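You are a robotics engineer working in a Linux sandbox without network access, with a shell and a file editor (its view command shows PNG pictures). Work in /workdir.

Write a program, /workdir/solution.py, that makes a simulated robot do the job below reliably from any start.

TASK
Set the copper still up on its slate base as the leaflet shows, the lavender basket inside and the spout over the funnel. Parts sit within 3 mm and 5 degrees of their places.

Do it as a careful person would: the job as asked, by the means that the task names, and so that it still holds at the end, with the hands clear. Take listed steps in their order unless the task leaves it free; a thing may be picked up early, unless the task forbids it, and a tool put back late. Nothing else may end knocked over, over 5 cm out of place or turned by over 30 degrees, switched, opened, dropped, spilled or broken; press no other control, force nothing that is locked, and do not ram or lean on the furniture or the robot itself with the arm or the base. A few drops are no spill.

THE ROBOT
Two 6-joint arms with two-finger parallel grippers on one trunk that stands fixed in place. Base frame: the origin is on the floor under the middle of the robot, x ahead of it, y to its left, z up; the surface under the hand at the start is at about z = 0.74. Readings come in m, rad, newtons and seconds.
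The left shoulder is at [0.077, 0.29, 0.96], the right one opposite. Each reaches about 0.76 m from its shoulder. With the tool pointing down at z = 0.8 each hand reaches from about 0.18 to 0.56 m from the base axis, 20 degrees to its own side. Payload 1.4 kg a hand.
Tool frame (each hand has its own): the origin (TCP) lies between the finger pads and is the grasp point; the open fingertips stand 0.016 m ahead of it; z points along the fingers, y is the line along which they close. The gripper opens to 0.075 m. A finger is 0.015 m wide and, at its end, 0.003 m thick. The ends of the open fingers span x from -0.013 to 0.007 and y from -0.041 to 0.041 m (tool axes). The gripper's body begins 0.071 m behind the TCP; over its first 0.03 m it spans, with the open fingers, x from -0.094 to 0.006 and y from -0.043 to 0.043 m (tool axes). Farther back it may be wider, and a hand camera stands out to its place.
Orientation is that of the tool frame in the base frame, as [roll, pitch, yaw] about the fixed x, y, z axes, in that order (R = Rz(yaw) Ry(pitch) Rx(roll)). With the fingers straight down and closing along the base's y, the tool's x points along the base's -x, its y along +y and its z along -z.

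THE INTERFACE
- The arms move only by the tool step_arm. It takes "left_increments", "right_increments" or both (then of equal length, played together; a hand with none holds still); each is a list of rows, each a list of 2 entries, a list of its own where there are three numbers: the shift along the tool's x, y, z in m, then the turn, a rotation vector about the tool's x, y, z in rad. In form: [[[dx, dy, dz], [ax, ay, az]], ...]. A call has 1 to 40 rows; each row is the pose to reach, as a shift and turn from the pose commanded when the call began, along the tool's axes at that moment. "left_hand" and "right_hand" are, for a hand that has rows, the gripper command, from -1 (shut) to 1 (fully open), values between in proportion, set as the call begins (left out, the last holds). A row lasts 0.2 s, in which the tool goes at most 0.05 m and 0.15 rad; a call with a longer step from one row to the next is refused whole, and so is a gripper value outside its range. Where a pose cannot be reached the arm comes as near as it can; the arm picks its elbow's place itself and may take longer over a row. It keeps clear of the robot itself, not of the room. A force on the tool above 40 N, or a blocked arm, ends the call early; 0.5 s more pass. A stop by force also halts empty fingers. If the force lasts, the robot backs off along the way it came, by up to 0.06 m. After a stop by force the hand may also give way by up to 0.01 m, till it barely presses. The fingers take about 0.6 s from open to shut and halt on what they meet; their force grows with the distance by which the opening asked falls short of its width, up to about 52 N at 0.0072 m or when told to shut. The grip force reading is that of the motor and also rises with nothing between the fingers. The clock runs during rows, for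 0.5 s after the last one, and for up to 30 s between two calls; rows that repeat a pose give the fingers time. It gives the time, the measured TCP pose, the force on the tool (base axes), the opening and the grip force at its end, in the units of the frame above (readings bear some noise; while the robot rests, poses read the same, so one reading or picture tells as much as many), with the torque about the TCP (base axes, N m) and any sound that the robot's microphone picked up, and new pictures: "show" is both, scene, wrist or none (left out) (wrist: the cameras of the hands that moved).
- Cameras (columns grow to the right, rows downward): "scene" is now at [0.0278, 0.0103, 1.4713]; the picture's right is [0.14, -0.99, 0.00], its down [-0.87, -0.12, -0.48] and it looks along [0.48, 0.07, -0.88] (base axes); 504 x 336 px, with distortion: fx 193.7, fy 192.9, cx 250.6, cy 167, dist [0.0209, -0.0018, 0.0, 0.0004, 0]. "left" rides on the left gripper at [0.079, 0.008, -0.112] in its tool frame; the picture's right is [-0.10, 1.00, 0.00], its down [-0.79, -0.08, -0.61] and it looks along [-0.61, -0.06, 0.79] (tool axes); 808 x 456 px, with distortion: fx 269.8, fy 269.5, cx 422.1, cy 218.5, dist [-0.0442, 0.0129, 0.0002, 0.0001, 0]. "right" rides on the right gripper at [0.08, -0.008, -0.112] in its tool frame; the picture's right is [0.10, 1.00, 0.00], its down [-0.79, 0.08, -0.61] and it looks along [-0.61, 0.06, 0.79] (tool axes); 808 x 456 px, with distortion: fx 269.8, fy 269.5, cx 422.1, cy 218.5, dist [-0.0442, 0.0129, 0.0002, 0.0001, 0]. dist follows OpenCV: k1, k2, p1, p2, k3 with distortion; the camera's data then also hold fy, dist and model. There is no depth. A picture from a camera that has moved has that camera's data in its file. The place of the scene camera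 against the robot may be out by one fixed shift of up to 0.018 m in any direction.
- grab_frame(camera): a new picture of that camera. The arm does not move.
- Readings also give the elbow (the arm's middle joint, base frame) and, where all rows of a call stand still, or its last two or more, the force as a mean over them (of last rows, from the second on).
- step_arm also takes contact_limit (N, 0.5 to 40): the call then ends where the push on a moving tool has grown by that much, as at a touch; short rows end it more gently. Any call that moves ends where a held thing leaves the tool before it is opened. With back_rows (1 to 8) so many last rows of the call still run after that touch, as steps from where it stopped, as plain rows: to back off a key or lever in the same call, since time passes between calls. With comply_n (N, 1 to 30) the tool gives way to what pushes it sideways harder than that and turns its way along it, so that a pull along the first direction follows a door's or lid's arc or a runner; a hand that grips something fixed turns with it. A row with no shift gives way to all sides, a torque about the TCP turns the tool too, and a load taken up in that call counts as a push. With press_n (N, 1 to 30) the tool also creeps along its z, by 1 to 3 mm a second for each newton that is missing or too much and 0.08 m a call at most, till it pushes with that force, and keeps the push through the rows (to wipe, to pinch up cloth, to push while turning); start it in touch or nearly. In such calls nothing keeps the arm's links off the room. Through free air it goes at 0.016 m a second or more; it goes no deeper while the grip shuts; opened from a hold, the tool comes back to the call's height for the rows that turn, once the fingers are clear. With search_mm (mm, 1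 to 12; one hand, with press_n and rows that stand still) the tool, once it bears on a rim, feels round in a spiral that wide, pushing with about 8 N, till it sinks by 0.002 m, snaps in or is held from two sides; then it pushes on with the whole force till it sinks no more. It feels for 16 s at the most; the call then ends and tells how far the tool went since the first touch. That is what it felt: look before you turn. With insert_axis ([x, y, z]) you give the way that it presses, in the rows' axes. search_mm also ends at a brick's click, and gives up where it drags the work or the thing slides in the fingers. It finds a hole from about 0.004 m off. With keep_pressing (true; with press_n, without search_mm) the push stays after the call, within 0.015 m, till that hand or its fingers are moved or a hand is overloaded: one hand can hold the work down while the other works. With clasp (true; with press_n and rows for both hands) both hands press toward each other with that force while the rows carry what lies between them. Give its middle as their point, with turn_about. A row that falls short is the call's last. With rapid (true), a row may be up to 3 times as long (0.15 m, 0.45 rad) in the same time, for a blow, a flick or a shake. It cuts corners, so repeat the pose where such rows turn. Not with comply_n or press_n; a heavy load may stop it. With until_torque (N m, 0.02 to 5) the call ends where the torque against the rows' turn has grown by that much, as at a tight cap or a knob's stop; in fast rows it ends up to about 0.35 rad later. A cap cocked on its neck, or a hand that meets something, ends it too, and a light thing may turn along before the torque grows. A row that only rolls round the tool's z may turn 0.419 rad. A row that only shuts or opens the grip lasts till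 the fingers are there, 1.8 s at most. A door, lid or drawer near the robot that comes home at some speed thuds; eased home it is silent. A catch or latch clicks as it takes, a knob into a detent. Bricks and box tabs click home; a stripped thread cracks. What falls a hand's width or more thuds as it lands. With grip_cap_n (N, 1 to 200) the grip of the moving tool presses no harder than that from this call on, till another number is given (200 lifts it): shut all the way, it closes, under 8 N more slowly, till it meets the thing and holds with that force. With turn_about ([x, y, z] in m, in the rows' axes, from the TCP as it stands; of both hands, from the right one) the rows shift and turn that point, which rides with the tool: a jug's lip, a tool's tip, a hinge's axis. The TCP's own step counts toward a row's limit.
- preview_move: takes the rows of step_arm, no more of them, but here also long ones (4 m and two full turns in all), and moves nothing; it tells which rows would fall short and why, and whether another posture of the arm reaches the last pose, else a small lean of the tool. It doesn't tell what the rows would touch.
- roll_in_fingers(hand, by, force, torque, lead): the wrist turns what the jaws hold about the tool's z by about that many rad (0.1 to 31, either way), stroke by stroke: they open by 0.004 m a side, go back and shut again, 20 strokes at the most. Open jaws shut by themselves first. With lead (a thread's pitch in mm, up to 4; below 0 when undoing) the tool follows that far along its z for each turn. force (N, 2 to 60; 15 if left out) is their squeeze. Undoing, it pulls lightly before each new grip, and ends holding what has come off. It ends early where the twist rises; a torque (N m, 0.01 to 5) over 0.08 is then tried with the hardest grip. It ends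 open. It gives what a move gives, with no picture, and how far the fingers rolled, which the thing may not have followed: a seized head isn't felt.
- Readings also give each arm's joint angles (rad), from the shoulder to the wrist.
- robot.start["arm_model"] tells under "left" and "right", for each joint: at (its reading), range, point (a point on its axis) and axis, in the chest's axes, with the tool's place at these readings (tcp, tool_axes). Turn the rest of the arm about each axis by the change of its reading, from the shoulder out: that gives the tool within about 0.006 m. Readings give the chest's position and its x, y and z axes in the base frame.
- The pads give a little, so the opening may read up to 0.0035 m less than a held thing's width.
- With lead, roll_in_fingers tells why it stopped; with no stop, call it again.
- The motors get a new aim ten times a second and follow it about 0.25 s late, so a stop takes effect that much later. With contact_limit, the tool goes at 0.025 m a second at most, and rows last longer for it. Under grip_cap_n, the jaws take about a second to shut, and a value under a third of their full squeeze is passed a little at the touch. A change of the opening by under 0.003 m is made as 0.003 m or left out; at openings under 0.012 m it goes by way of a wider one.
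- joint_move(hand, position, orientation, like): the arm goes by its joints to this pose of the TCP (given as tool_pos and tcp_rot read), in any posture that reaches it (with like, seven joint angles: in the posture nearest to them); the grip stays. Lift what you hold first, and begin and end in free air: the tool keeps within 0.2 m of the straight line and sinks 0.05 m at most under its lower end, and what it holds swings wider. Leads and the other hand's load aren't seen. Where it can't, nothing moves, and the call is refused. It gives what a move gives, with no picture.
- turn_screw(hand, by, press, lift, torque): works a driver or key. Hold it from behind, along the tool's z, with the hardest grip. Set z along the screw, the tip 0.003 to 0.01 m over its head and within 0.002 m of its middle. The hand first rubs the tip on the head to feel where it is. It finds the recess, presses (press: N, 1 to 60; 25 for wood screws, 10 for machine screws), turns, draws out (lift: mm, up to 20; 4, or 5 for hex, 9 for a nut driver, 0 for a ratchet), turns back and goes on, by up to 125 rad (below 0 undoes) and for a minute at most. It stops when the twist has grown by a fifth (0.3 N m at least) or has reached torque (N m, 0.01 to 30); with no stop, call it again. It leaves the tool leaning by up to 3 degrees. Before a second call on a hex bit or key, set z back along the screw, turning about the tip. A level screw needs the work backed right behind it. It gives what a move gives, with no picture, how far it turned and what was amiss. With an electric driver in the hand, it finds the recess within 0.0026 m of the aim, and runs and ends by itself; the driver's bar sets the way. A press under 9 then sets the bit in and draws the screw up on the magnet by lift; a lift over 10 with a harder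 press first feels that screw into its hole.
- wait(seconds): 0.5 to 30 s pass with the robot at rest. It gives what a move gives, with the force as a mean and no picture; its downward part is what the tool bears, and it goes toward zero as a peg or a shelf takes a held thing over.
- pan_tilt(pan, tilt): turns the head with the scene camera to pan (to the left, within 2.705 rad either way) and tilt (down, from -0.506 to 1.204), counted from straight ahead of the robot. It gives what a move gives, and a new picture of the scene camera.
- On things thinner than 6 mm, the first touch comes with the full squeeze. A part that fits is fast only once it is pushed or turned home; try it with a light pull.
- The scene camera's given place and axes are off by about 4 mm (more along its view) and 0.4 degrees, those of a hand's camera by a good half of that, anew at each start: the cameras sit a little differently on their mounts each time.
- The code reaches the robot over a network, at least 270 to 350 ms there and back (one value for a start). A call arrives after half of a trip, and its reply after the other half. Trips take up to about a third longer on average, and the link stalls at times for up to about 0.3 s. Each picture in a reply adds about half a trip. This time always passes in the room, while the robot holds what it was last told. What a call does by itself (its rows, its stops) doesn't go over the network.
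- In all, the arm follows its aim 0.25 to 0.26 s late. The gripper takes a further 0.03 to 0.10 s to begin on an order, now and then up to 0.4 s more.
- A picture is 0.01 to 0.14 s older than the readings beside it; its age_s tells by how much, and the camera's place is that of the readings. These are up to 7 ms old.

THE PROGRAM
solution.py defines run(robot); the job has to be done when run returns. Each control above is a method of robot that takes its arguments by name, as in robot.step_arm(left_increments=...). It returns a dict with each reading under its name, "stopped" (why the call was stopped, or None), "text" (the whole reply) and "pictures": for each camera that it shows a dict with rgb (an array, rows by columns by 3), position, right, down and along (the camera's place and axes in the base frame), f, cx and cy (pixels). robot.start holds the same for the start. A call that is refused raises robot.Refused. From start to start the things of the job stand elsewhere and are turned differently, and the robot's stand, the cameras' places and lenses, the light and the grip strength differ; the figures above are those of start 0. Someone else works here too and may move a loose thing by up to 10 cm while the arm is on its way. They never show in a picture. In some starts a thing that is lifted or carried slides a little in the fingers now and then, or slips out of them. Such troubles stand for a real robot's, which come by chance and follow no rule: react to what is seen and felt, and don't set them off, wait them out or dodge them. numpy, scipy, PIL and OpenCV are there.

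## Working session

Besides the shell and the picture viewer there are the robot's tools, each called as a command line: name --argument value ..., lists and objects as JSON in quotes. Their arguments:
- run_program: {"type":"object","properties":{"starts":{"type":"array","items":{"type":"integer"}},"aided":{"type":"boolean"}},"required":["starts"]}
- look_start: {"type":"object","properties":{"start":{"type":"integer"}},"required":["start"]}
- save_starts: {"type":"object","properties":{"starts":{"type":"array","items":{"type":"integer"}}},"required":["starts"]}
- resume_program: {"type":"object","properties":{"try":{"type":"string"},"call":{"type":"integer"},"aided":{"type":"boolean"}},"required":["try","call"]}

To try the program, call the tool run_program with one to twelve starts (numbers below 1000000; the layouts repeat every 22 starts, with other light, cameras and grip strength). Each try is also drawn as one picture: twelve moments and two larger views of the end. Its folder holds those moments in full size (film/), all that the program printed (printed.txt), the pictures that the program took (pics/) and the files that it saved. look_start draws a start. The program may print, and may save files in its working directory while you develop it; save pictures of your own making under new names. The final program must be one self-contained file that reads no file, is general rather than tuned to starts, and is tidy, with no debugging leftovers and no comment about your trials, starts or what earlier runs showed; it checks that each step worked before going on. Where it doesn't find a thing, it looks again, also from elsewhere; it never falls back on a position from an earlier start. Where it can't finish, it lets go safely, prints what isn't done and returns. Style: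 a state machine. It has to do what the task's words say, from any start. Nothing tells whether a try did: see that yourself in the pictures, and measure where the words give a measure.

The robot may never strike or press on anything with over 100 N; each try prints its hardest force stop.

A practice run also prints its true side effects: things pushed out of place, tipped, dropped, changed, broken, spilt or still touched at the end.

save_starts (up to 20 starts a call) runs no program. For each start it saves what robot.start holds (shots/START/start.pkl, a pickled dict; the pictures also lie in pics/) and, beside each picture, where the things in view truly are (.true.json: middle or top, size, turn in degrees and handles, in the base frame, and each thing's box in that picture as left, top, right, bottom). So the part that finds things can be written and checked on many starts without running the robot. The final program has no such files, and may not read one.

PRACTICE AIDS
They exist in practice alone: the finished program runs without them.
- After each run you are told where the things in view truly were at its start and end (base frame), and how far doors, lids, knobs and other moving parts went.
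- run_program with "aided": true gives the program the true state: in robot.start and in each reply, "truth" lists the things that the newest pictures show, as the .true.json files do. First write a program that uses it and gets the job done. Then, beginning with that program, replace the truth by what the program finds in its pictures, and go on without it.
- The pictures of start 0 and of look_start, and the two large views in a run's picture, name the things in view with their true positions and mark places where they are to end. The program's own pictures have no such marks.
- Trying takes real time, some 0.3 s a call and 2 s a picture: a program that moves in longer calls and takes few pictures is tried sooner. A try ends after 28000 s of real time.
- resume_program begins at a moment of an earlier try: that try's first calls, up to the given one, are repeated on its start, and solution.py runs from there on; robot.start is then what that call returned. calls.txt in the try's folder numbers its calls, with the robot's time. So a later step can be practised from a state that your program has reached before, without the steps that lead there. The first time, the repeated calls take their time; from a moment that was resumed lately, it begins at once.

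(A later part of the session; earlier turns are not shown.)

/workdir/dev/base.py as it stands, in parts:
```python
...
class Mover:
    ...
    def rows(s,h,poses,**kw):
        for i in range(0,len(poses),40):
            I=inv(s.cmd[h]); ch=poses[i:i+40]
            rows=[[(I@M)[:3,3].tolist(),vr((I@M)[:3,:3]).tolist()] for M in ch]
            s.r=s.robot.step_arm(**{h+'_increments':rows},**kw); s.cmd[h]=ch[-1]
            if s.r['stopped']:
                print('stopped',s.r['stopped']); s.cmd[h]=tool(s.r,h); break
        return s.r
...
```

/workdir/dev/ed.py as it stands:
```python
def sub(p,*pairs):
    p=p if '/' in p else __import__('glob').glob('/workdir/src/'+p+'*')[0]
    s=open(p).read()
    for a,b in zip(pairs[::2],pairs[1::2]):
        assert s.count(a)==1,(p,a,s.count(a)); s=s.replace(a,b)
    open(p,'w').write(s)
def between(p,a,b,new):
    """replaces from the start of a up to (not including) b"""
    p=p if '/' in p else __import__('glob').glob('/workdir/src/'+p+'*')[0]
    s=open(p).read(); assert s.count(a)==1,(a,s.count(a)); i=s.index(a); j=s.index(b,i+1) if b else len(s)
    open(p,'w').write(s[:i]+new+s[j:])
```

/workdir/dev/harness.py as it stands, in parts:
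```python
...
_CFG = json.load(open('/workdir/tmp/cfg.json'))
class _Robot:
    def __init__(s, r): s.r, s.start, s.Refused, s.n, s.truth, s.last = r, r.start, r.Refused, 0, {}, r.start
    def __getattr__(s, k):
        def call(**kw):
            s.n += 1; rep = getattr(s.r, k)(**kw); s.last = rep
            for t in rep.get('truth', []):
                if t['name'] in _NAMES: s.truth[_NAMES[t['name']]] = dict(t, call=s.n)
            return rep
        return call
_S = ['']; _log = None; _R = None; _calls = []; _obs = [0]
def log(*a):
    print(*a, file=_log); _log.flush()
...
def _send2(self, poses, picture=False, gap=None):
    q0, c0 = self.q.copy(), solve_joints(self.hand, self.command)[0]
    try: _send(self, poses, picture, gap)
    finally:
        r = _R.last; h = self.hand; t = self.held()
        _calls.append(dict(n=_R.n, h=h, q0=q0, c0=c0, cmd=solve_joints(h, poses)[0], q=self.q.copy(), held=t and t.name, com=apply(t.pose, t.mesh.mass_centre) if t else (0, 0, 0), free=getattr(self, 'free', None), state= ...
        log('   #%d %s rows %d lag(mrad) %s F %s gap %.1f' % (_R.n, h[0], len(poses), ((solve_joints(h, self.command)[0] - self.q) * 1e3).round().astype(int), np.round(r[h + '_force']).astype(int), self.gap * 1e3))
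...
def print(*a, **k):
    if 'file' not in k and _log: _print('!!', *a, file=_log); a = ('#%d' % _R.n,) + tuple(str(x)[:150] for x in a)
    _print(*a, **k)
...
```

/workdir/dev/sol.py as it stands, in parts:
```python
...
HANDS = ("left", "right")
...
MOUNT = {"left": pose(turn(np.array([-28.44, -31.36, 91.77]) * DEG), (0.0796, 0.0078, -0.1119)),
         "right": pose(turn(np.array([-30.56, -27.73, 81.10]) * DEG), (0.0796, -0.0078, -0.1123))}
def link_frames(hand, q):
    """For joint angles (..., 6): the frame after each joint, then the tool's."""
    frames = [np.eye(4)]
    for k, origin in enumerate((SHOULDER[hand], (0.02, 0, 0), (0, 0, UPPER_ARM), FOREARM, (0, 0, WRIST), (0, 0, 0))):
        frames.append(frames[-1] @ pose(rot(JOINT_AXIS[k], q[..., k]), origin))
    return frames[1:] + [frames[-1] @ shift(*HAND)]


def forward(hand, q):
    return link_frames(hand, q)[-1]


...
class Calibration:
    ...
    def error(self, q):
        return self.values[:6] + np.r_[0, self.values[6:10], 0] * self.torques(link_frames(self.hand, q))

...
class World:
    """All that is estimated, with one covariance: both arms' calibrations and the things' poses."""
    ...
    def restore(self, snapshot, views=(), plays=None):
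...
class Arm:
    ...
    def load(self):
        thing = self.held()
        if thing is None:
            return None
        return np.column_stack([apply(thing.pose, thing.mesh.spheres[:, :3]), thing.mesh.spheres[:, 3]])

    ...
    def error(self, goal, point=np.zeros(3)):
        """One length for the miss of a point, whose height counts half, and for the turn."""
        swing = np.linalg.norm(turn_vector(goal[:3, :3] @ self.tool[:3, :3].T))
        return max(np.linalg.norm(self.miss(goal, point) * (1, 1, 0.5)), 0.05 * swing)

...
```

```bash
cd /workdir; cat > tmp/e.py <<'E'
from ed import *
sub('/workdir/dev/harness.py',"s.last = rep\n","""s.last = rep
            extra = [l for l in rep.get('text', '').split('\\n') if l.split(':')[0] not in rep and l.strip()]
            if extra: log('   TEXT', ' / '.join(extra)[:600])
            if s.n > _CFG.get('until', 9999): raise _Done
""","class _Robot:","class _Done(Exception): pass\nclass _Robot:","    finally:\n        pickle.dump(_calls","    except _Done: pass\n    finally:\n        pickle.dump(_calls")
E
./py tmp/e.py; ls runs/013_start1/state011*; ./mk '{"resume":"/workdir/runs/013_start1/state0112_carry.pkl","until":112}'; ./lg 013_start11 72 80; ./lg 013_start6 186 206
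```

```text
runs/013_start1/state0111_lift.pkl
runs/013_start1/state0112_carry.pkl
runs/013_start1/state0113_lower.pkl
{"resume":"/workdir/runs/013_start1/state0112_carry.pkl","until":112}

 #72 l rows 1 [ 4 -4 4 -4 2 3] F [ 2 1 -1] gap 56.0
 #73 l rows 1 [ 4 -3 3 -1 2 -3] F [ 0 1 -1] gap 75.0
 #74 l rows 10 [ 6 0 8 -3 0 -3] F [-2 0 -1] gap 75.0 miss [ 0.5 -2.2 2.7] 0.6deg
 OBS #74 boile 0.93/201 d0.3 [] 0.5s
CHECK boiler #74 t=217 
 SITS [1.4 1. 0.2] tilt 0.2 yaw 59.9
PLAN basket #74 t=217 
APPROACH basket #74 t=217 left seat cost 0.9 lean 0/0
 #75 l rows 16 [ 7 -1 25 87 -1 2] F [-14 -8 -4] gap 32.2 miss [travel] 25.4
!! RESYNC #75 25.4
 OBS #75 baske 0.02/97 d0.0 ['basket'] 0.4s
!! basket: things are not as they were
RECOVER basket #75 t=223 
 #76 l rows 1 [ 1 -18 8 -10 1 -1] F [ 3 2 -1] gap 32.2
 #77 l rows 1 [ 1 -23 17 -16 1 -1] F [ 3 3 -1] gap 32.2
PLAN basket #77 t=226 
 #78 l rows 12 [ 15 185 32 -331 -14 34] F [2 1 1] gap 32.2 miss [travel] 29.6
!! RESYNC #78 29.6
 OBS #78 ['basket'] 0.2s
 #79 l rows 7 [ 7 4 4 -7 12 9] F [-3 -2 0] gap 32.2 miss [travel] 1.2
 OBS #79 ['basket'] 0.3s
APPROACH basket #79 t=232 left seat cost 0.9 lean 0/0
 #80 l rows 9 [ 3 33 -45 63 9 8] F [-11 -8 -4] gap 32.2 miss [travel] 7.9
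!! RESYNC #80 7.9
 OBS #80 baske 0.93/102 d16.8 [] 0.4s
!! basket: things are not as they were
RECOVER basket #80 t=237 


 #186 r rows 36 [ -3 -10 4 -9 -16 -6] F [0 1 0] gap 11.2 miss [travel] 1.4
 OBS #186 funne 0.56/27 d0.3|pipe 0.77/166 d1.6 [] 0.6s
OFFER pipe #186 t=518 
PLAN pipe #186 t=518 
APPROACH pipe #186 t=518 left table cost 9.9 lean 83/50
 #187 l rows 20 [-4 6 5 -5 -2 0] F [1 1 0] gap 29.6 miss [travel] 0.8
 OBS #187 pipe 0.83/132 d1.1 [] 0.4s
 #188 l rows 7 [-1 5 -4 -6 -1 0] F [0 1 0] gap 29.6 miss [-0.6 -0.1 -1.2] 0.4deg
 OBS #188 pipe 0.88/171 d0.1 [] 0.5s
GRASP pipe #188 t=530 
 #189 l rows 5 [ -3 8 -2 -15 -5 0] F [-1 0 1] gap 29.6 miss [ 0. 0.5 -0.3] 0.4deg
 #190 l rows 1 [-2 1 1 -9 -5 -5] F [0 1 0] gap 11.2
LIFT pipe #190 t=534 
 #191 r rows 1 [ -5 -10 5 -10 -17 -3] F [ 0 0 -1] gap 29.3
 #192 r rows 5 [-4 -5 10 -9 -9 -4] F [-1 0 -1] gap 29.3 miss [ 0.7 -0.1 2.1] 0.3deg
 #193 r rows 11 [-8 0 -3 0 -3 -9] F [-1 0 -2] gap 29.3 miss [travel] 0.9
CARRY pipe #193 t=540 
 #194 l rows 26 [ 16 275 -144 370 -927 1980] F [-1 2 4] gap 11.2 miss [travel] 227.4
!! RESYNC #194 227.4
 OBS #194 dome 1.00/17 d1.3|pipe 0.94/97 d0.9 [] 0.4s
LOWER pipe #194 t=542 
 #195 l rows 40 [ 16 364 -139 244 -921 1971] F [0 0 0] gap 11.2 miss [ -95.6 -160.7 133.1] 122.1deg
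 #197 l rows 51 [ 171 409 96 -228 -654 2029] F [-1 1 0] gap 11.2 miss [ -83.9 -194.5 117.9] 118.2deg
 #199 l rows 54 [ 156 375 339 -462 -556 2353] F [-1 1 0] gap 11.2 miss [ -36.5 -212.9 145.6] 134.7deg
 #201 l rows 60 [ 359 62 718 -932 -309 2072] F [0 1 0] gap 11.2 miss [ -68.8 -250.9 51.9] 103.3deg
 #203 l rows 60 [ 329 -94 1086 -1080 -309 2350] F [-2 3 0] gap 11.2 miss [ -19.4 -307.7 83.1] 121.0deg
 #205 l rows 75 [0 0 0 0 0 0] F [-1 2 1] gap 11.2
!! pipe: the left arm was stopped: stopped in row 34 (left hand): the force on the tool passed its limit at 40 N (the readings are from after the stop); the commanded pose is now the measure
RECOVER pipe #205 t=588 
 #206 l rows 1 [ 1 0 -3 3 0 -1] F [0 0 0] gap 11.2
```

resume_program --try "013_start1" --call 112

```text
start 1: the program ran to its end; ended at 324 s after 1 calls; force stops 0; side effects: st funnel is still touched; picture: runs/014_start1/film.png
truly, at the start (base frame, m): slate still base middle [0.349, -0.001, 0.753], turned 117.0 degrees; spirit burner middle [0.304, 0.238, 0.762], turned -112.0 degrees; wide iron stand middle [0.367, 0.354, 0.77], turned 86.0 degrees; copper boiler middle [0.585, 0.331, 0.778], turned 120.0 degrees; lavender basket middle [0.444, 0.218, 0.769], turned -2.0 degrees; onion dome middle [0.542, 0.178, 0.781], turned -86.0 degrees; small glass flask middle [0.362, -0.314, 0.768], turned 178.0 degrees; enamel funnel middle [0.238, -0.253, 0.757], turned 169.0 degrees; tall iron stand middle [0.266, -0.352, 0.785], turned -89.0 degrees; cooling pot middle [0.486, -0.338, 0.785], turned 3.0 degrees; swan neck pipe middle [0.485, -0.222, 0.786], turned 180.0 degrees; thermometer middle [0.458, -0.261, 0.749], turned 79.0 degrees; drilled oak block middle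 [0.418, -0.222, 0.762], turned -180.0 degrees
truly, at the end (base frame, m): slate still base middle [0.349, -0.001, 0.753], turned 117.0 degrees; spirit burner middle [0.391, -0.084, 0.78], turned -147.0 degrees; wide iron stand middle [0.391, -0.084, 0.788], turned 27.0 degrees; copper boiler middle [0.391, -0.084, 0.848], turned 70.0 degrees; lavender basket middle [0.391, -0.084, 0.882], turned -38.0 degrees; onion dome middle [0.391, -0.084, 0.913], turned -122.0 degrees; small glass flask middle [0.293, 0.105, 0.786], turned -142.0 degrees; enamel funnel middle [0.222, -0.172, 0.785], turned -172.0 degrees; tall iron stand middle [0.266, -0.352, 0.785], turned -89.0 degrees; cooling pot middle [0.486, -0.338, 0.785], turned 3.0 degrees; swan neck pipe middle [0.485, -0.222, 0.786], turned 180.0 degrees; thermometer middle [0.458, -0.261, 0.749], turned 79.0 degrees; drilled oak block middle [0.418, -0.222, 0.762], turned -180.0 degrees; address label middle [0.31, 0.51, 0.815], turned -90.0 degrees; label feeder middle [0.336, 0.51, 0.777], turned -90.0 degrees; brown carton right bottom flap middle [0.288, 0.7, 0.744], turned to -0.0 degrees (shut 90.0, open 0.0)
truly, parts that move: brown carton right top flap turns from 90 (shut) to 0 (open) degrees: -0 at the start, -0 to -0 on the way, -0 at the end; brown carton right bottom flap turns from 90 (shut) to 0 (open) degrees: -0 at the start, -0 to -0 on the way, -0 at the end
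```

```bash
cd /workdir; cat runs/014_start1/log.txt; cat > tmp/t2.py <<'E'
from tools import *
for r,ns in (('013_start1',(113,176,201)),('013_start6',(194,)),('013_start11',(75,80,83,107,186,192,202)),('013_start17',(179,)),('013_start21',(111,))):
  C=pickle.load(open(f'/workdir/runs/{r}/calls.pkl','rb')); T=dict(l.split()[:2] for l in open(f'/workdir/runs/{r}/calls.txt'))
  for c in C:
    if c['n'] in ns:
        h=c['h']; P=forward(h,c['cmd']); k=np.linalg.norm(c['cmd']-c['q'],axis=1).argmin()
        F=link_frames(h,c['q'])
        print(r[4:],c['n'],h[0],'row',k+1,'of',len(P),'%.1fs'%(float(T[str(c['n'])])-float(T[str(c['n']-1)])),'q',c['q'],'cmd',c['cmd'][k],'tcp',F[-1][:3,3],'cam',(F[-1]@MOUNT[h])[:3,3],'F',np.round(c['force']))
        if r=='013_start1' and c['n']==113: print(c['cmd'][:8],P[:8,:3,3])
E
./py tmp/t2.py
```

```text
CARRY funnel #112 t=320 real 0 
   #113 r rows 24 lag(mrad) [ 4 -3 -2 -1  2  4] F [-2 -4  1] gap 40.5
END real 7
start1 113 r row 5 of 24 2.4s q [ 0.89  0.09  2.49  0.5   0.04 -0.77] cmd [ 0.88  0.09  2.49  0.51  0.04 -0.76] tcp [ 0.22 -0.16  0.81] cam [ 0.23 -0.24  0.92] F [-0. -1. -1.]
[[ 0.56 -0.03  2.58  0.53  0.04 -0.82]
 [ 0.64 -0.03  2.58  0.53  0.04 -0.79]
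 [ 0.73 -0.01  2.59  0.51  0.04 -0.75]
 [ 0.81  0.03  2.55  0.5   0.04 -0.74]
 [ 0.88  0.09  2.49  0.51  0.04 -0.76]
 [ 0.94  0.14  2.43  0.52  0.04 -0.8 ]
 [ 1.    0.2   2.35  0.53  0.04 -0.84]
 [ 1.04  0.25  2.28  0.55  0.04 -0.89]] [[ 0.24 -0.24  0.81]
 [ 0.23 -0.22  0.81]
 [ 0.22 -0.21  0.81]
 [ 0.22 -0.19  0.81]
 [ 0.22 -0.16  0.81]
 [ 0.22 -0.14  0.81]
 [ 0.22 -0.12  0.81]
 [ 0.23 -0.09  0.81]]
start1 176 r row 6 of 18 5.4s q [ 1.03  0.11  2.5  -0.46  0.1   0.22] cmd [ 1.03  0.12  2.49 -0.45  0.1   0.23] tcp [0.27 0.04 0.87] cam [ 0.19 -0.06  0.87] F [ 0. -1.  0.]
start1 201 l row 13 of 16 14.4s q [-1.21  0.35  2.03  0.42 -0.87 -1.43] cmd [-1.21  0.36  2.02  0.44 -0.88 -1.44] tcp [ 0.29 -0.03  0.87] cam [ 0.15 -0.06  0.87] F [-1.  1.  2.]
start6 194 l row 5 of 26 2.2s q [-0.7   0.21  2.77 -1.07  0.45 -0.87] cmd [-0.69  0.21  2.78 -1.08  0.43 -0.82] tcp [ 0.27 -0.01  0.89] cam [0.17 0.08 0.88] F [-1.  2.  4.]
start11 75 l row 14 of 16 5.5s q [ 0.57  1.04  0.57  1.36 -0.02  0.03] cmd [ 0.57  1.04  0.59  1.44 -0.02  0.04] tcp [0.47 0.57 0.9 ] cam [0.39 0.52 1.  ] F [-14.  -8.  -4.]
start11 80 l row 7 of 9 5.1s q [ 0.57  1.01  0.63  1.38 -0.03  0.02] cmd [ 0.58  1.04  0.59  1.45 -0.02  0.03] tcp [0.46 0.56 0.9 ] cam [0.38 0.52 1.  ] F [-11.  -8.  -4.]
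start11 83 l row 5 of 7 3.0s q [ 0.53  1.04  0.55  1.36 -0.03  0.51] cmd [ 0.53  1.02  0.58  1.44 -0.03  0.51] tcp [0.48 0.58 0.91] cam [0.38 0.57 1.01] F [-13.  -7.  -6.]
start11 107 l row 24 of 26 6.6s q [ 0.48  0.73  1.08  1.39 -0.02  1.77] cmd [ 0.49  0.72  1.11  1.26 -0.02  1.77] tcp [0.43 0.55 0.92] cam [0.42 0.63 1.03] F [ 0. -0.  0.]
start11 186 r row 15 of 17 4.3s q [-0.12  1.18  0.66  1.33 -0.49  1.11] cmd [-0.12  1.18  0.65  1.47 -0.49  1.11] tcp [ 0.56 -0.24  0.85] cam [ 0.52 -0.23  0.98] F [-14.   3.  -3.]
start11 192 r row 3 of 7 3.5s q [ 0.03  1.08  0.63  1.33 -0.16  1.23] cmd [-0.01  1.05  0.67  1.33 -0.17  1.19] tcp [ 0.57 -0.22  0.87] cam [ 0.52 -0.16  0.99] F [ 6.  0. -4.]
start11 202 r row 22 of 25 7.3s q [ 0.25  0.89  0.91  1.4  -0.05 -0.94] cmd [ 0.24  0.99  0.68  1.41 -0.02 -0.84] tcp [ 0.49 -0.22  0.89] cam [ 0.48 -0.3   1.  ] F [-1. -2. -0.]
start17 179 l row 9 of 11 3.3s q [-0.78 -0.17  2.3   0.62 -0.17 -0.5 ] cmd [-0.75 -0.13  2.38  0.5  -0.16 -0.47] tcp [0.26 0.12 0.9 ] cam [0.15 0.16 0.97] F [-0. -1. -1.]
start21 111 r row 13 of 15 4.2s q [-0.06  1.08  0.59  1.39 -0.01  0.87] cmd [-0.06  1.08  0.58  1.43 -0.01  0.88] tcp [ 0.56 -0.29  0.88] cam [ 0.49 -0.23  0.98] F [ 0. -1. -2.]
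```

```bash
cd /workdir; cat > tmp/t2.py <<'E'
from tools import *
for r in sorted(glob.glob('/workdir/runs/01[23]_start*')):
  C=pickle.load(open(r+'/calls.pkl','rb'))
  f=sorted(glob.glob(r+'/obs*.pkl'))[1]; w=World(); w.restore(pickle.load(open(f,'rb'))['after'])
  for h in HANDS:
    a=w.arms[h]; rows=[]
    for c in C:
        if c['h']==h and c['cmd'][-1,3]>1.3 and np.abs(c['cmd'][-1]-c['q'])[[0,1,2,4,5]].max()<.035:
            rows.append((c['q'][3],(c['cmd'][-1]-c['q'])[3],c['q'][2],c['q'][5],a.error(c['q'])[3]))
    R=np.array(rows); bl=R[R[:,1]>0.03]; ok=R[R[:,1]<0.02]
    o1=ok[ok[:,2]<1]; o2=ok[ok[:,2]>=1]
    print(r[14:],h[0],'off %.3f'%a.values[3],'free max: stretched %.2f folded %.2f'%(o1[:,0].max(initial=0),o2[:,0].max(initial=0)),'blocked',' '.join('%.2f(+%.2f q2 %.2f q5 %.1f)'%tuple(b[:4]) for b in bl[:4]))
E
./py tmp/t2.py
```

```text
012_start0 l off -0.052 free max: stretched 1.46 folded 1.52 blocked 
012_start0 r off -0.002 free max: stretched 1.47 folded 1.53 blocked 
012_start1 l off -0.050 free max: stretched 1.38 folded 1.47 blocked 
012_start1 r off 0.064 free max: stretched 1.39 folded 1.53 blocked 
012_start2 l off -0.013 free max: stretched 1.44 folded 1.49 blocked 
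012_start2 r off -0.068 free max: stretched 1.47 folded 1.53 blocked 
012_start3 l off -0.020 free max: stretched 1.40 folded 1.50 blocked 
012_start3 r off -0.022 free max: stretched 1.39 folded 1.53 blocked 
013_start1 l off -0.056 free max: stretched 1.45 folded 1.47 blocked 
013_start1 r off 0.064 free max: stretched 1.41 folded 1.40 blocked 
013_start11 l off 0.073 free max: stretched 1.42 folded 1.48 blocked 1.36(+0.09 q2 0.57 q5 0.0) 1.36(+0.08 q2 0.55 q5 0.5)
013_start11 r off 0.096 free max: stretched 1.38 folded 1.40 blocked 1.33(+0.14 q2 0.66 q5 1.1)
013_start13 l off 0.028 free max: stretched 1.38 folded 1.48 blocked 
013_start13 r off 0.028 free max: stretched 1.46 folded 1.46 blocked 
013_start17 l off 0.057 free max: stretched 1.38 folded 1.48 blocked 
013_start17 r off 0.055 free max: stretched 1.41 folded 1.40 blocked 
013_start2 l off -0.011 free max: stretched 1.39 folded 1.47 blocked 
013_start2 r off -0.068 free max: stretched 1.42 folded 1.40 blocked 
013_start21 l off -0.021 free max: stretched 1.42 folded 1.48 blocked 
013_start21 r off 0.059 free max: stretched 1.39 folded 1.40 blocked 1.39(+0.04 q2 0.59 q5 0.9)
013_start3 l off -0.020 free max: stretched 1.40 folded 1.48 blocked 
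013_start3 r off -0.022 free max: stretched 1.38 folded 1.40 blocked 
013_start6 l off -0.043 free max: stretched 1.49 folded 1.48 blocked 
013_start6 r off -0.071 free max: stretched 1.46 folded 1.47 blocked 
```

```bash
cd /workdir && ls && wc -l src/*
```

```text
__pycache__
build.py
dev
lg
mk
pics
py
runs
shots
solution.py
src
start0
tmp
    91 src/00_head.py
   108 src/10_kinematics.py
   154 src/20_mesh.py
    77 src/30_shapes.py
   368 src/40_vision.py
   347 src/50_find.py
   182 src/60_room.py
   293 src/65_plan.py
   148 src/70_motion.py
   462 src/80_job.py
  2230 total
```

```bash
cd /workdir && cat src/00_head.py src/10_kinematics.py src/70_motion.py
```

```text
"""Sets up the copper still on its slate base, in the order of the leaflet.

The hand cameras fit known outlines of the parts; the same fit calibrates the soft arms.
A state machine then takes each part through look, plan, pick, carry, seat and check.
"""
import collections
import contextlib
import functools
import itertools

import cv2
import numpy as np
from scipy import ndimage, sparse
from scipy.spatial import cKDTree
from scipy.spatial.distance import cdist
from scipy.spatial.transform import Rotation

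MM = 0.001
DEG = np.pi / 180
TABLE_Z = 0.74
HANDS = ("left", "right")
X, Y, Z = np.eye(3)


# ---------------------------------------------------------------- poses

def turn(vector):
    return cv2.Rodrigues(np.asarray(vector, float))[0]


def turn_vector(R):
    return Rotation.from_matrix(R).as_rotvec()


def rot(axis, angle):
    """Turns about the x, y or z axis (0, 1, 2), one for each angle."""
    i, j = (axis + 1) % 3, (axis + 2) % 3
    R = np.zeros(np.shape(angle) + (3, 3))
    R[..., axis, axis] = 1
    R[..., i, i] = R[..., j, j] = np.cos(angle)
    R[..., j, i] = np.sin(angle)
    R[..., i, j] = -R[..., j, i]
    return R


rot_x, rot_y, rot_z = (functools.partial(rot, axis) for axis in range(3))


def pose(R=np.eye(3), p=(0, 0, 0)):
    M = np.zeros(np.broadcast_shapes(R.shape[:-2], np.shape(p)[:-1]) + (4, 4))
    M[..., :3, :3], M[..., :3, 3], M[..., 3, 3] = R, p, 1
    return M


def shift(x=0.0, y=0.0, z=0.0):
    return pose(p=(x, y, z))


def inverse(M):
    back = np.swapaxes(M[..., :3, :3], -1, -2)
    return pose(back, -(back @ M[..., :3, 3:])[..., 0])


def apply(M, points):
    """Points carried by one pose, or one set of points (k, 3) carried by each of many poses."""
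    if M.ndim > 2:
        return points @ np.swapaxes(M[..., :3, :3], -1, -2) + M[..., None, :3, 3]
    return np.asarray(points) @ M[:3, :3].T + M[:3, 3]


def unit(v):
    return v / (np.linalg.norm(v, axis=-1, keepdims=True) + 1e-12)


def angle_between(a, b):
    return np.arccos(np.clip(unit(a) @ unit(b), -1, 1))


def wrap(a):
    return (a + np.pi) % (2 * np.pi) - np.pi


def heading(v):
    return np.arctan2(v[1], v[0])


def pointing_down(yaw=0.0, pitch=0.0, roll=0.0):
    """Tool axes with the fingers down, then leant by pitch towards the bearing yaw."""
    return rot_z(yaw) @ rot_y(np.pi - pitch) @ rot_z(roll)


# ---------------------------------------------------------------- the arms

SHOULDER = {"left": np.array([0.06, 0.3, 0.96]), "right": np.array([0.06, -0.3, 0.96])}
UPPER_ARM, FOREARM, WRIST = 0.264, np.array([-0.06, 0, 0.245]), 0.074
HAND = np.array([0.044, 0, 0.1663])
JOINT_AXIS = (2, 1, 1, 1, 0, 2)
JOINT_LOW = np.array([-2.58, -1.536, 0.035, -1.536, -1.536, -2.059])
JOINT_HIGH = np.array([2.58, 2.059, 3.054, 1.536, 1.536, 2.059])
LINK_MASS = ((1, 1.2, (0, 0, 0.13)), (2, 0.9, (-0.05, 0, 0.12)), (3, 0.45, (0, 0, 0.06)),
             (4, 0.35, (0, 0, 0)), (5, 0.7, (0.005, 0, 0.07)))
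MOUNT = {"left": pose(turn(np.array([-28.44, -31.36, 91.77]) * DEG), (0.0796, 0.0078, -0.1119)),
         "right": pose(turn(np.array([-30.56, -27.73, 81.10]) * DEG), (0.0796, -0.0078, -0.1123))}


def link_frames(hand, q):
    """For joint angles (..., 6): the frame after each joint, then the tool's."""
    frames = [np.eye(4)]
    for k, origin in enumerate((SHOULDER[hand], (0.02, 0, 0), (0, 0, UPPER_ARM), FOREARM, (0, 0, WRIST), (0, 0, 0))):
        frames.append(frames[-1] @ pose(rot(JOINT_AXIS[k], q[..., k]), origin))
    return frames[1:] + [frames[-1] @ shift(*HAND)]


def forward(hand, q):
    return link_frames(hand, q)[-1]


def solve_joints(hand, M, offsets=0.0):
    """Joint angles for tool poses (..., 4, 4) and how far they stay from every limit (rad)."""
    R = M[..., :3, :3]
    wrist = M[..., :3, 3] - R @ HAND - SHOULDER[hand]
    yaw = np.arctan2(wrist[..., 1], wrist[..., 0])
    c, s = np.cos(yaw)[..., None], np.sin(yaw)[..., None]
    ahead, aside = c * R[..., 0, :] + s * R[..., 1, :], c * R[..., 1, :] - s * R[..., 0, :]
    pitch = np.arctan2(ahead[..., 2], R[..., 2, 2]) % (2 * np.pi)
    x = np.hypot(wrist[..., 0], wrist[..., 1]) - 0.02 - WRIST * np.sin(pitch)
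    z = wrist[..., 2] - WRIST * np.cos(pitch)
    length = np.linalg.norm(FOREARM)
    cos_elbow = (x * x + z * z - UPPER_ARM ** 2 - length ** 2) / (2 * UPPER_ARM * length)
    elbow = np.arccos(np.clip(cos_elbow, -1, 1))
    q1 = np.arctan2(x, z) - np.arctan2(length * np.sin(elbow), UPPER_ARM + length * np.cos(elbow))
    q2 = elbow - np.arctan2(FOREARM[0], FOREARM[2])
    q = np.stack([yaw, q1, q2, pitch - q1 - q2, np.arcsin(np.clip(-aside[..., 2], -1, 1)),
                  np.arctan2(aside[..., 0], aside[..., 1])], -1)
    margin = np.minimum(q - offsets - JOINT_LOW, JOINT_HIGH - q + offsets).min(-1)
    return q, np.minimum(margin, np.where(cos_elbow < 1, elbow - 0.25, 0.75 - cos_elbow))


def joint_twists(frames):
    """Columns: the motion (shift at the origin, turn) that each joint gives to the hand."""
    axes = np.array([F[:3, k] for F, k in zip(frames, JOINT_AXIS)])
    points = np.array([F[:3, 3] for F in frames[:6]])
    return np.hstack([np.cross(points, axes), axes]).T


def weight_torques(frames, masses):
    """The joint torques of weights, given as rows of link, mass and place on that link."""
    twists, torque = joint_twists(frames), np.zeros(6)
    for link, mass, centre in masses:
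        weight = -9.81 * mass * Z
        torque[:link + 1] += (np.r_[weight, np.cross(apply(frames[link], centre), weight)] @ twists)[:link + 1]
    return torque


class Calibration:
    """How an arm truly stands against its readings.

    The values are joint offsets (6), sag per torque (4), the camera's seat (6) and the shoulder's seat (6).
    The play is what the latest picture showed beyond these.
    """

    USUAL = np.r_[np.array([0, 0.45, -0.65, 0.5, 0, 0, 0.04, 0.025, 0.48, 1.29]) * DEG,
                  [0] * 8, -1.5 * MM, 0, -0.7 * DEG, 0]
    SPREAD = np.r_[np.array([1.0, 0.5, 0.7, 2.7, 1.8, 3.7, 0.03, 0.04, 0.17, 0.25]) * DEG,
                   np.array([1.6, 1.6, 4.5]) * MM, [0.22 * DEG] * 3, [1.5 * MM] * 3, [0.05 * DEG] * 3]
    TRUNK_SPREAD = np.array([0, 0, 1.5 * MM, 0.35 * DEG, 0.45 * DEG, 0])
    PLAY = np.array([0.08, 0.05, 0.06, 0.1, 0.1, 0.12]) * DEG
    CHEST = np.array([0, 0, 0.96])

    def __init__(self, hand):
        self.hand = hand
        self.values = self.USUAL.copy()
        self.play = np.zeros(6)
        self.payload = ()

    def torques(self, frames):
        return weight_torques(frames, LINK_MASS + self.payload)

    def error(self, q):
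        return self.values[:6] + np.r_[0, self.values[6:10], 0] * self.torques(link_frames(self.hand, q))

    def seat(self):
        return pose(turn(self.values[19:22]), self.CHEST + self.values[16:19]) @ shift(*-self.CHEST)

    def mount(self):
        return MOUNT[self.hand] @ pose(turn(self.values[13:16]), self.values[10:13])

    def frames(self, q, play):
        """The true link frames at the joint readings q."""
        return self.seat() @ np.array(link_frames(self.hand, q + self.error(q) + play))

    def solve(self, M):
        """The true joint angles for true tool poses, and the margin of their readings to the limits."""
        return solve_joints(self.hand, inverse(self.seat()) @ M, self.values[:6])

    def joints_for(self, M):
        """The joint readings at which the tool truly has the pose M."""
        q = self.solve(M)[0] - self.play
        return q - self.error(q - self.error(q))
# ---------------------------------------------------------------- moving an arm

class Trouble(Exception):
    """A step did not go as planned."""


class Arm:
    """Drives one arm by true tool poses, and makes up for the lag of its soft joints."""

    LONGEST_STEP, LOADED_STEP, WIDEST_TURN, MOST_ROWS = 0.04, 0.024, 0.12, 40
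    FRICTION = np.array([1.7, 5.6, 3.2, 2.6, 2.2, 3.0]) * 1e-3  # rad by which each joint trails its motion
    GIVE = np.array([12.5, 12.5, 12.5, 55, 50, 50]) * 1e-3  # rad per N m
    REVERSAL, MOST_BIAS = 0.006, 0.02

    def __init__(self, robot, room, hand):
        self.robot, self.room, self.world, self.hand = robot, room, room.world, hand
        self.calibration = self.world.arms[hand]
        self.command = tool_pose(robot.start, hand)
        self.drag, self.bias = np.zeros((2, 6))
        self.read(robot.start)

    def read(self, reply):
        self.q = solve_joints(self.hand, tool_pose(reply, self.hand))[0]
        self.gap = reply[self.hand + "_finger_gap"]
        self.picture = reply["pictures"].get(self.hand)
        self.refresh()

    def refresh(self):
        thing = self.held()
        self.calibration.payload = () if thing is None else ((6, MASS[thing.name], apply(thing.pose, thing.mesh.mass_centre)),)
        self.tool = self.calibration.frames(self.q, self.calibration.play)[-1]
        self.world.tools[self.hand] = self.tool
        self.room.set_arm(self.hand, self.tool, self.gap, self.load())

    def held(self):
        return next((thing for thing in self.world.things.values() if thing.holder == self.hand), None)

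    def load(self):
        thing = self.held()
        if thing is None:
            return None
        return np.column_stack([apply(thing.pose, thing.mesh.spheres[:, :3]), thing.mesh.spheres[:, 3]])

    def view(self):
        return View(self.calibration, self.picture, self.q, self.gap)

    def send(self, poses, picture=False, gap=None):
        """Plays commanded poses, one to a row."""
        options = {} if gap is None else {self.hand + "_hand": float(np.clip(2 * gap / FULL_GAP - 1, -1, 1))}
        for first in range(0, len(poses), self.MOST_ROWS):
            part = poses[first:first + self.MOST_ROWS]
            rows = [[M[:3, 3].tolist(), turn_vector(M[:3, :3]).tolist()] for M in inverse(self.command) @ part]
            if picture and first + len(part) == len(poses):
                options["show"] = "wrist"
            try:
                reply = self.robot.step_arm(**{self.hand + "_increments": rows}, **options)
            except self.robot.Refused as refusal:
                raise Trouble(f"a move was refused: {refusal}") from None
            self.read(reply)
            self.command = tool_pose(reply, self.hand) if reply["stopped"] else part[-1]
            if reply["stopped"]:
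                raise Trouble(f"the {self.hand} arm was stopped: {reply['stopped']}")

    def play(self, joints, steps, rest, **options):
        """Goes through commanded joint angles, at most a step's length in each row, and rests there."""
        joints = np.vstack([solve_joints(self.hand, self.command)[0], np.clip(joints, JOINT_LOW + 0.01, JOINT_HIGH - 0.01)])
        fine = np.arange(4 * len(joints) - 3) / 4
        joints, steps = interpolate(fine, np.arange(len(joints)), joints), np.repeat(steps * np.ones(len(joints) - 1), 4)
        poses = forward(self.hand, joints)
        moves = inverse(poses[:-1]) @ poses[1:]
        rows = np.maximum(np.linalg.norm(moves[:, :3, 3], axis=1) / steps,
                          np.linalg.norm(turn_vector(moves[:, :3, :3]), axis=1) / self.WIDEST_TURN)
        clock = np.r_[0, np.cumsum(rows + 1e-9)]
        ticks = np.r_[np.linspace(0, clock[-1], int(clock[-1]) + 2)[1:], [clock[-1]] * rest]
        self.send(forward(self.hand, interpolate(ticks, clock, joints)), **options)

    def follow(self, tools, steps, rest=1, free=True, **options):
        """Goes through true tool poses. The commands lead by the expected lag; a free move improves its estimate."""
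        last, commands = self.q, []
        for q in map(self.calibration.joints_for, tools):
            self.drag += (np.sign(q - last) - self.drag) * (1 - np.exp(-np.abs(q - last) / self.REVERSAL))
            self.bias *= np.exp(-np.abs(q - last).max() / 0.3)
            sag = self.GIVE * weight_torques(link_frames(self.hand, q), self.calibration.payload)
            commands.append(q + self.FRICTION * self.drag - sag + self.bias)
            last = q
        self.play(commands, steps, rest, **options)
        if free:
            self.bias = np.clip(self.bias + 0.6 * (last - self.q), -self.MOST_BIAS, self.MOST_BIAS)

    def line(self, goal, step=10 * MM, start=None, **options):
        """Goes straight to a tool pose; by way of a start, if one is given."""
        first = self.tool if start is None else start
        way, swing = goal[:3, 3] - first[:3, 3], turn_vector(goal[:3, :3] @ first[:3, :3].T)
        shares = np.linspace(0, 1, int(np.linalg.norm(way) / 0.01) + 2)[start is None:]
        self.follow([pose(turn(s * swing) @ first[:3, :3], first[:3, 3] + s * way) for s in shares], step, **options)

    def miss(self, goal, point=np.zeros(3)):
        """How far a point of the tool frame is from where it would be at a pose."""
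        return apply(self.tool, point) - apply(goal, point)

    def error(self, goal, point=np.zeros(3)):
        """One length for the miss of a point, whose height counts half, and for the turn."""
        swing = np.linalg.norm(turn_vector(goal[:3, :3] @ self.tool[:3, :3].T))
        return max(np.linalg.norm(self.miss(goal, point) * (1, 1, 0.5)), 0.05 * swing)

    def home_in(self, goal, tolerance, point, tries):
        """Corrects till a point of the tool frame is near enough to its place."""
        for _ in range(tries):
            if self.error(goal, point) > tolerance:
                self.line(goal)

    def travel(self, goal, gap=None, skip=(), picture=False):
        """Goes to a tool pose on a path that is clear of all known things."""
        path = self.room.path(self.hand, self.tool, goal, max(self.gap, gap or 0), self.load(), skip)
        if path is None:
            raise Trouble(f"the {self.hand} arm finds no free way")
        tools, clearance = path
        longest = self.LONGEST_STEP if self.held() is None else self.LOADED_STEP
        steps = np.clip(0.9 * ndimage.minimum_filter1d(clearance, 3), 12 * MM, longest)
        self.follow(tools[1:], steps[1:], rest=2, gap=gap, picture=picture)
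        if self.error(goal) > 3.5 * MM:  # the robot could not follow some row and counts on from where it got to
            self.command, self.bias = self.tool @ inverse(goal) @ self.command, np.zeros(6)

    def swing(self, goal, picture=False):
        """Goes by the joints to a pose of the readings, high above the table."""
        self.play([solve_joints(self.hand, goal)[0]], self.LONGEST_STEP, 2, picture=picture)

    def stay(self, **options):
        self.send(self.command[None], **options)

    def grip(self, gap):
        self.stay(gap=gap)

    def relax(self):
        """Takes the command back to where the arm is, so that it presses on nothing."""
        self.play([self.q], self.LONGEST_STEP, 0)
        self.drag, self.bias = np.zeros((2, 6))

    def parked(self):
        return self.error(PARK[self.hand]) < 0.02

    def park(self):
        if not self.parked():
            self.travel(PARK[self.hand])


def interpolate(at, places, rows):
    return np.column_stack([np.interp(at, places, column) for column in np.transpose(rows)])
```

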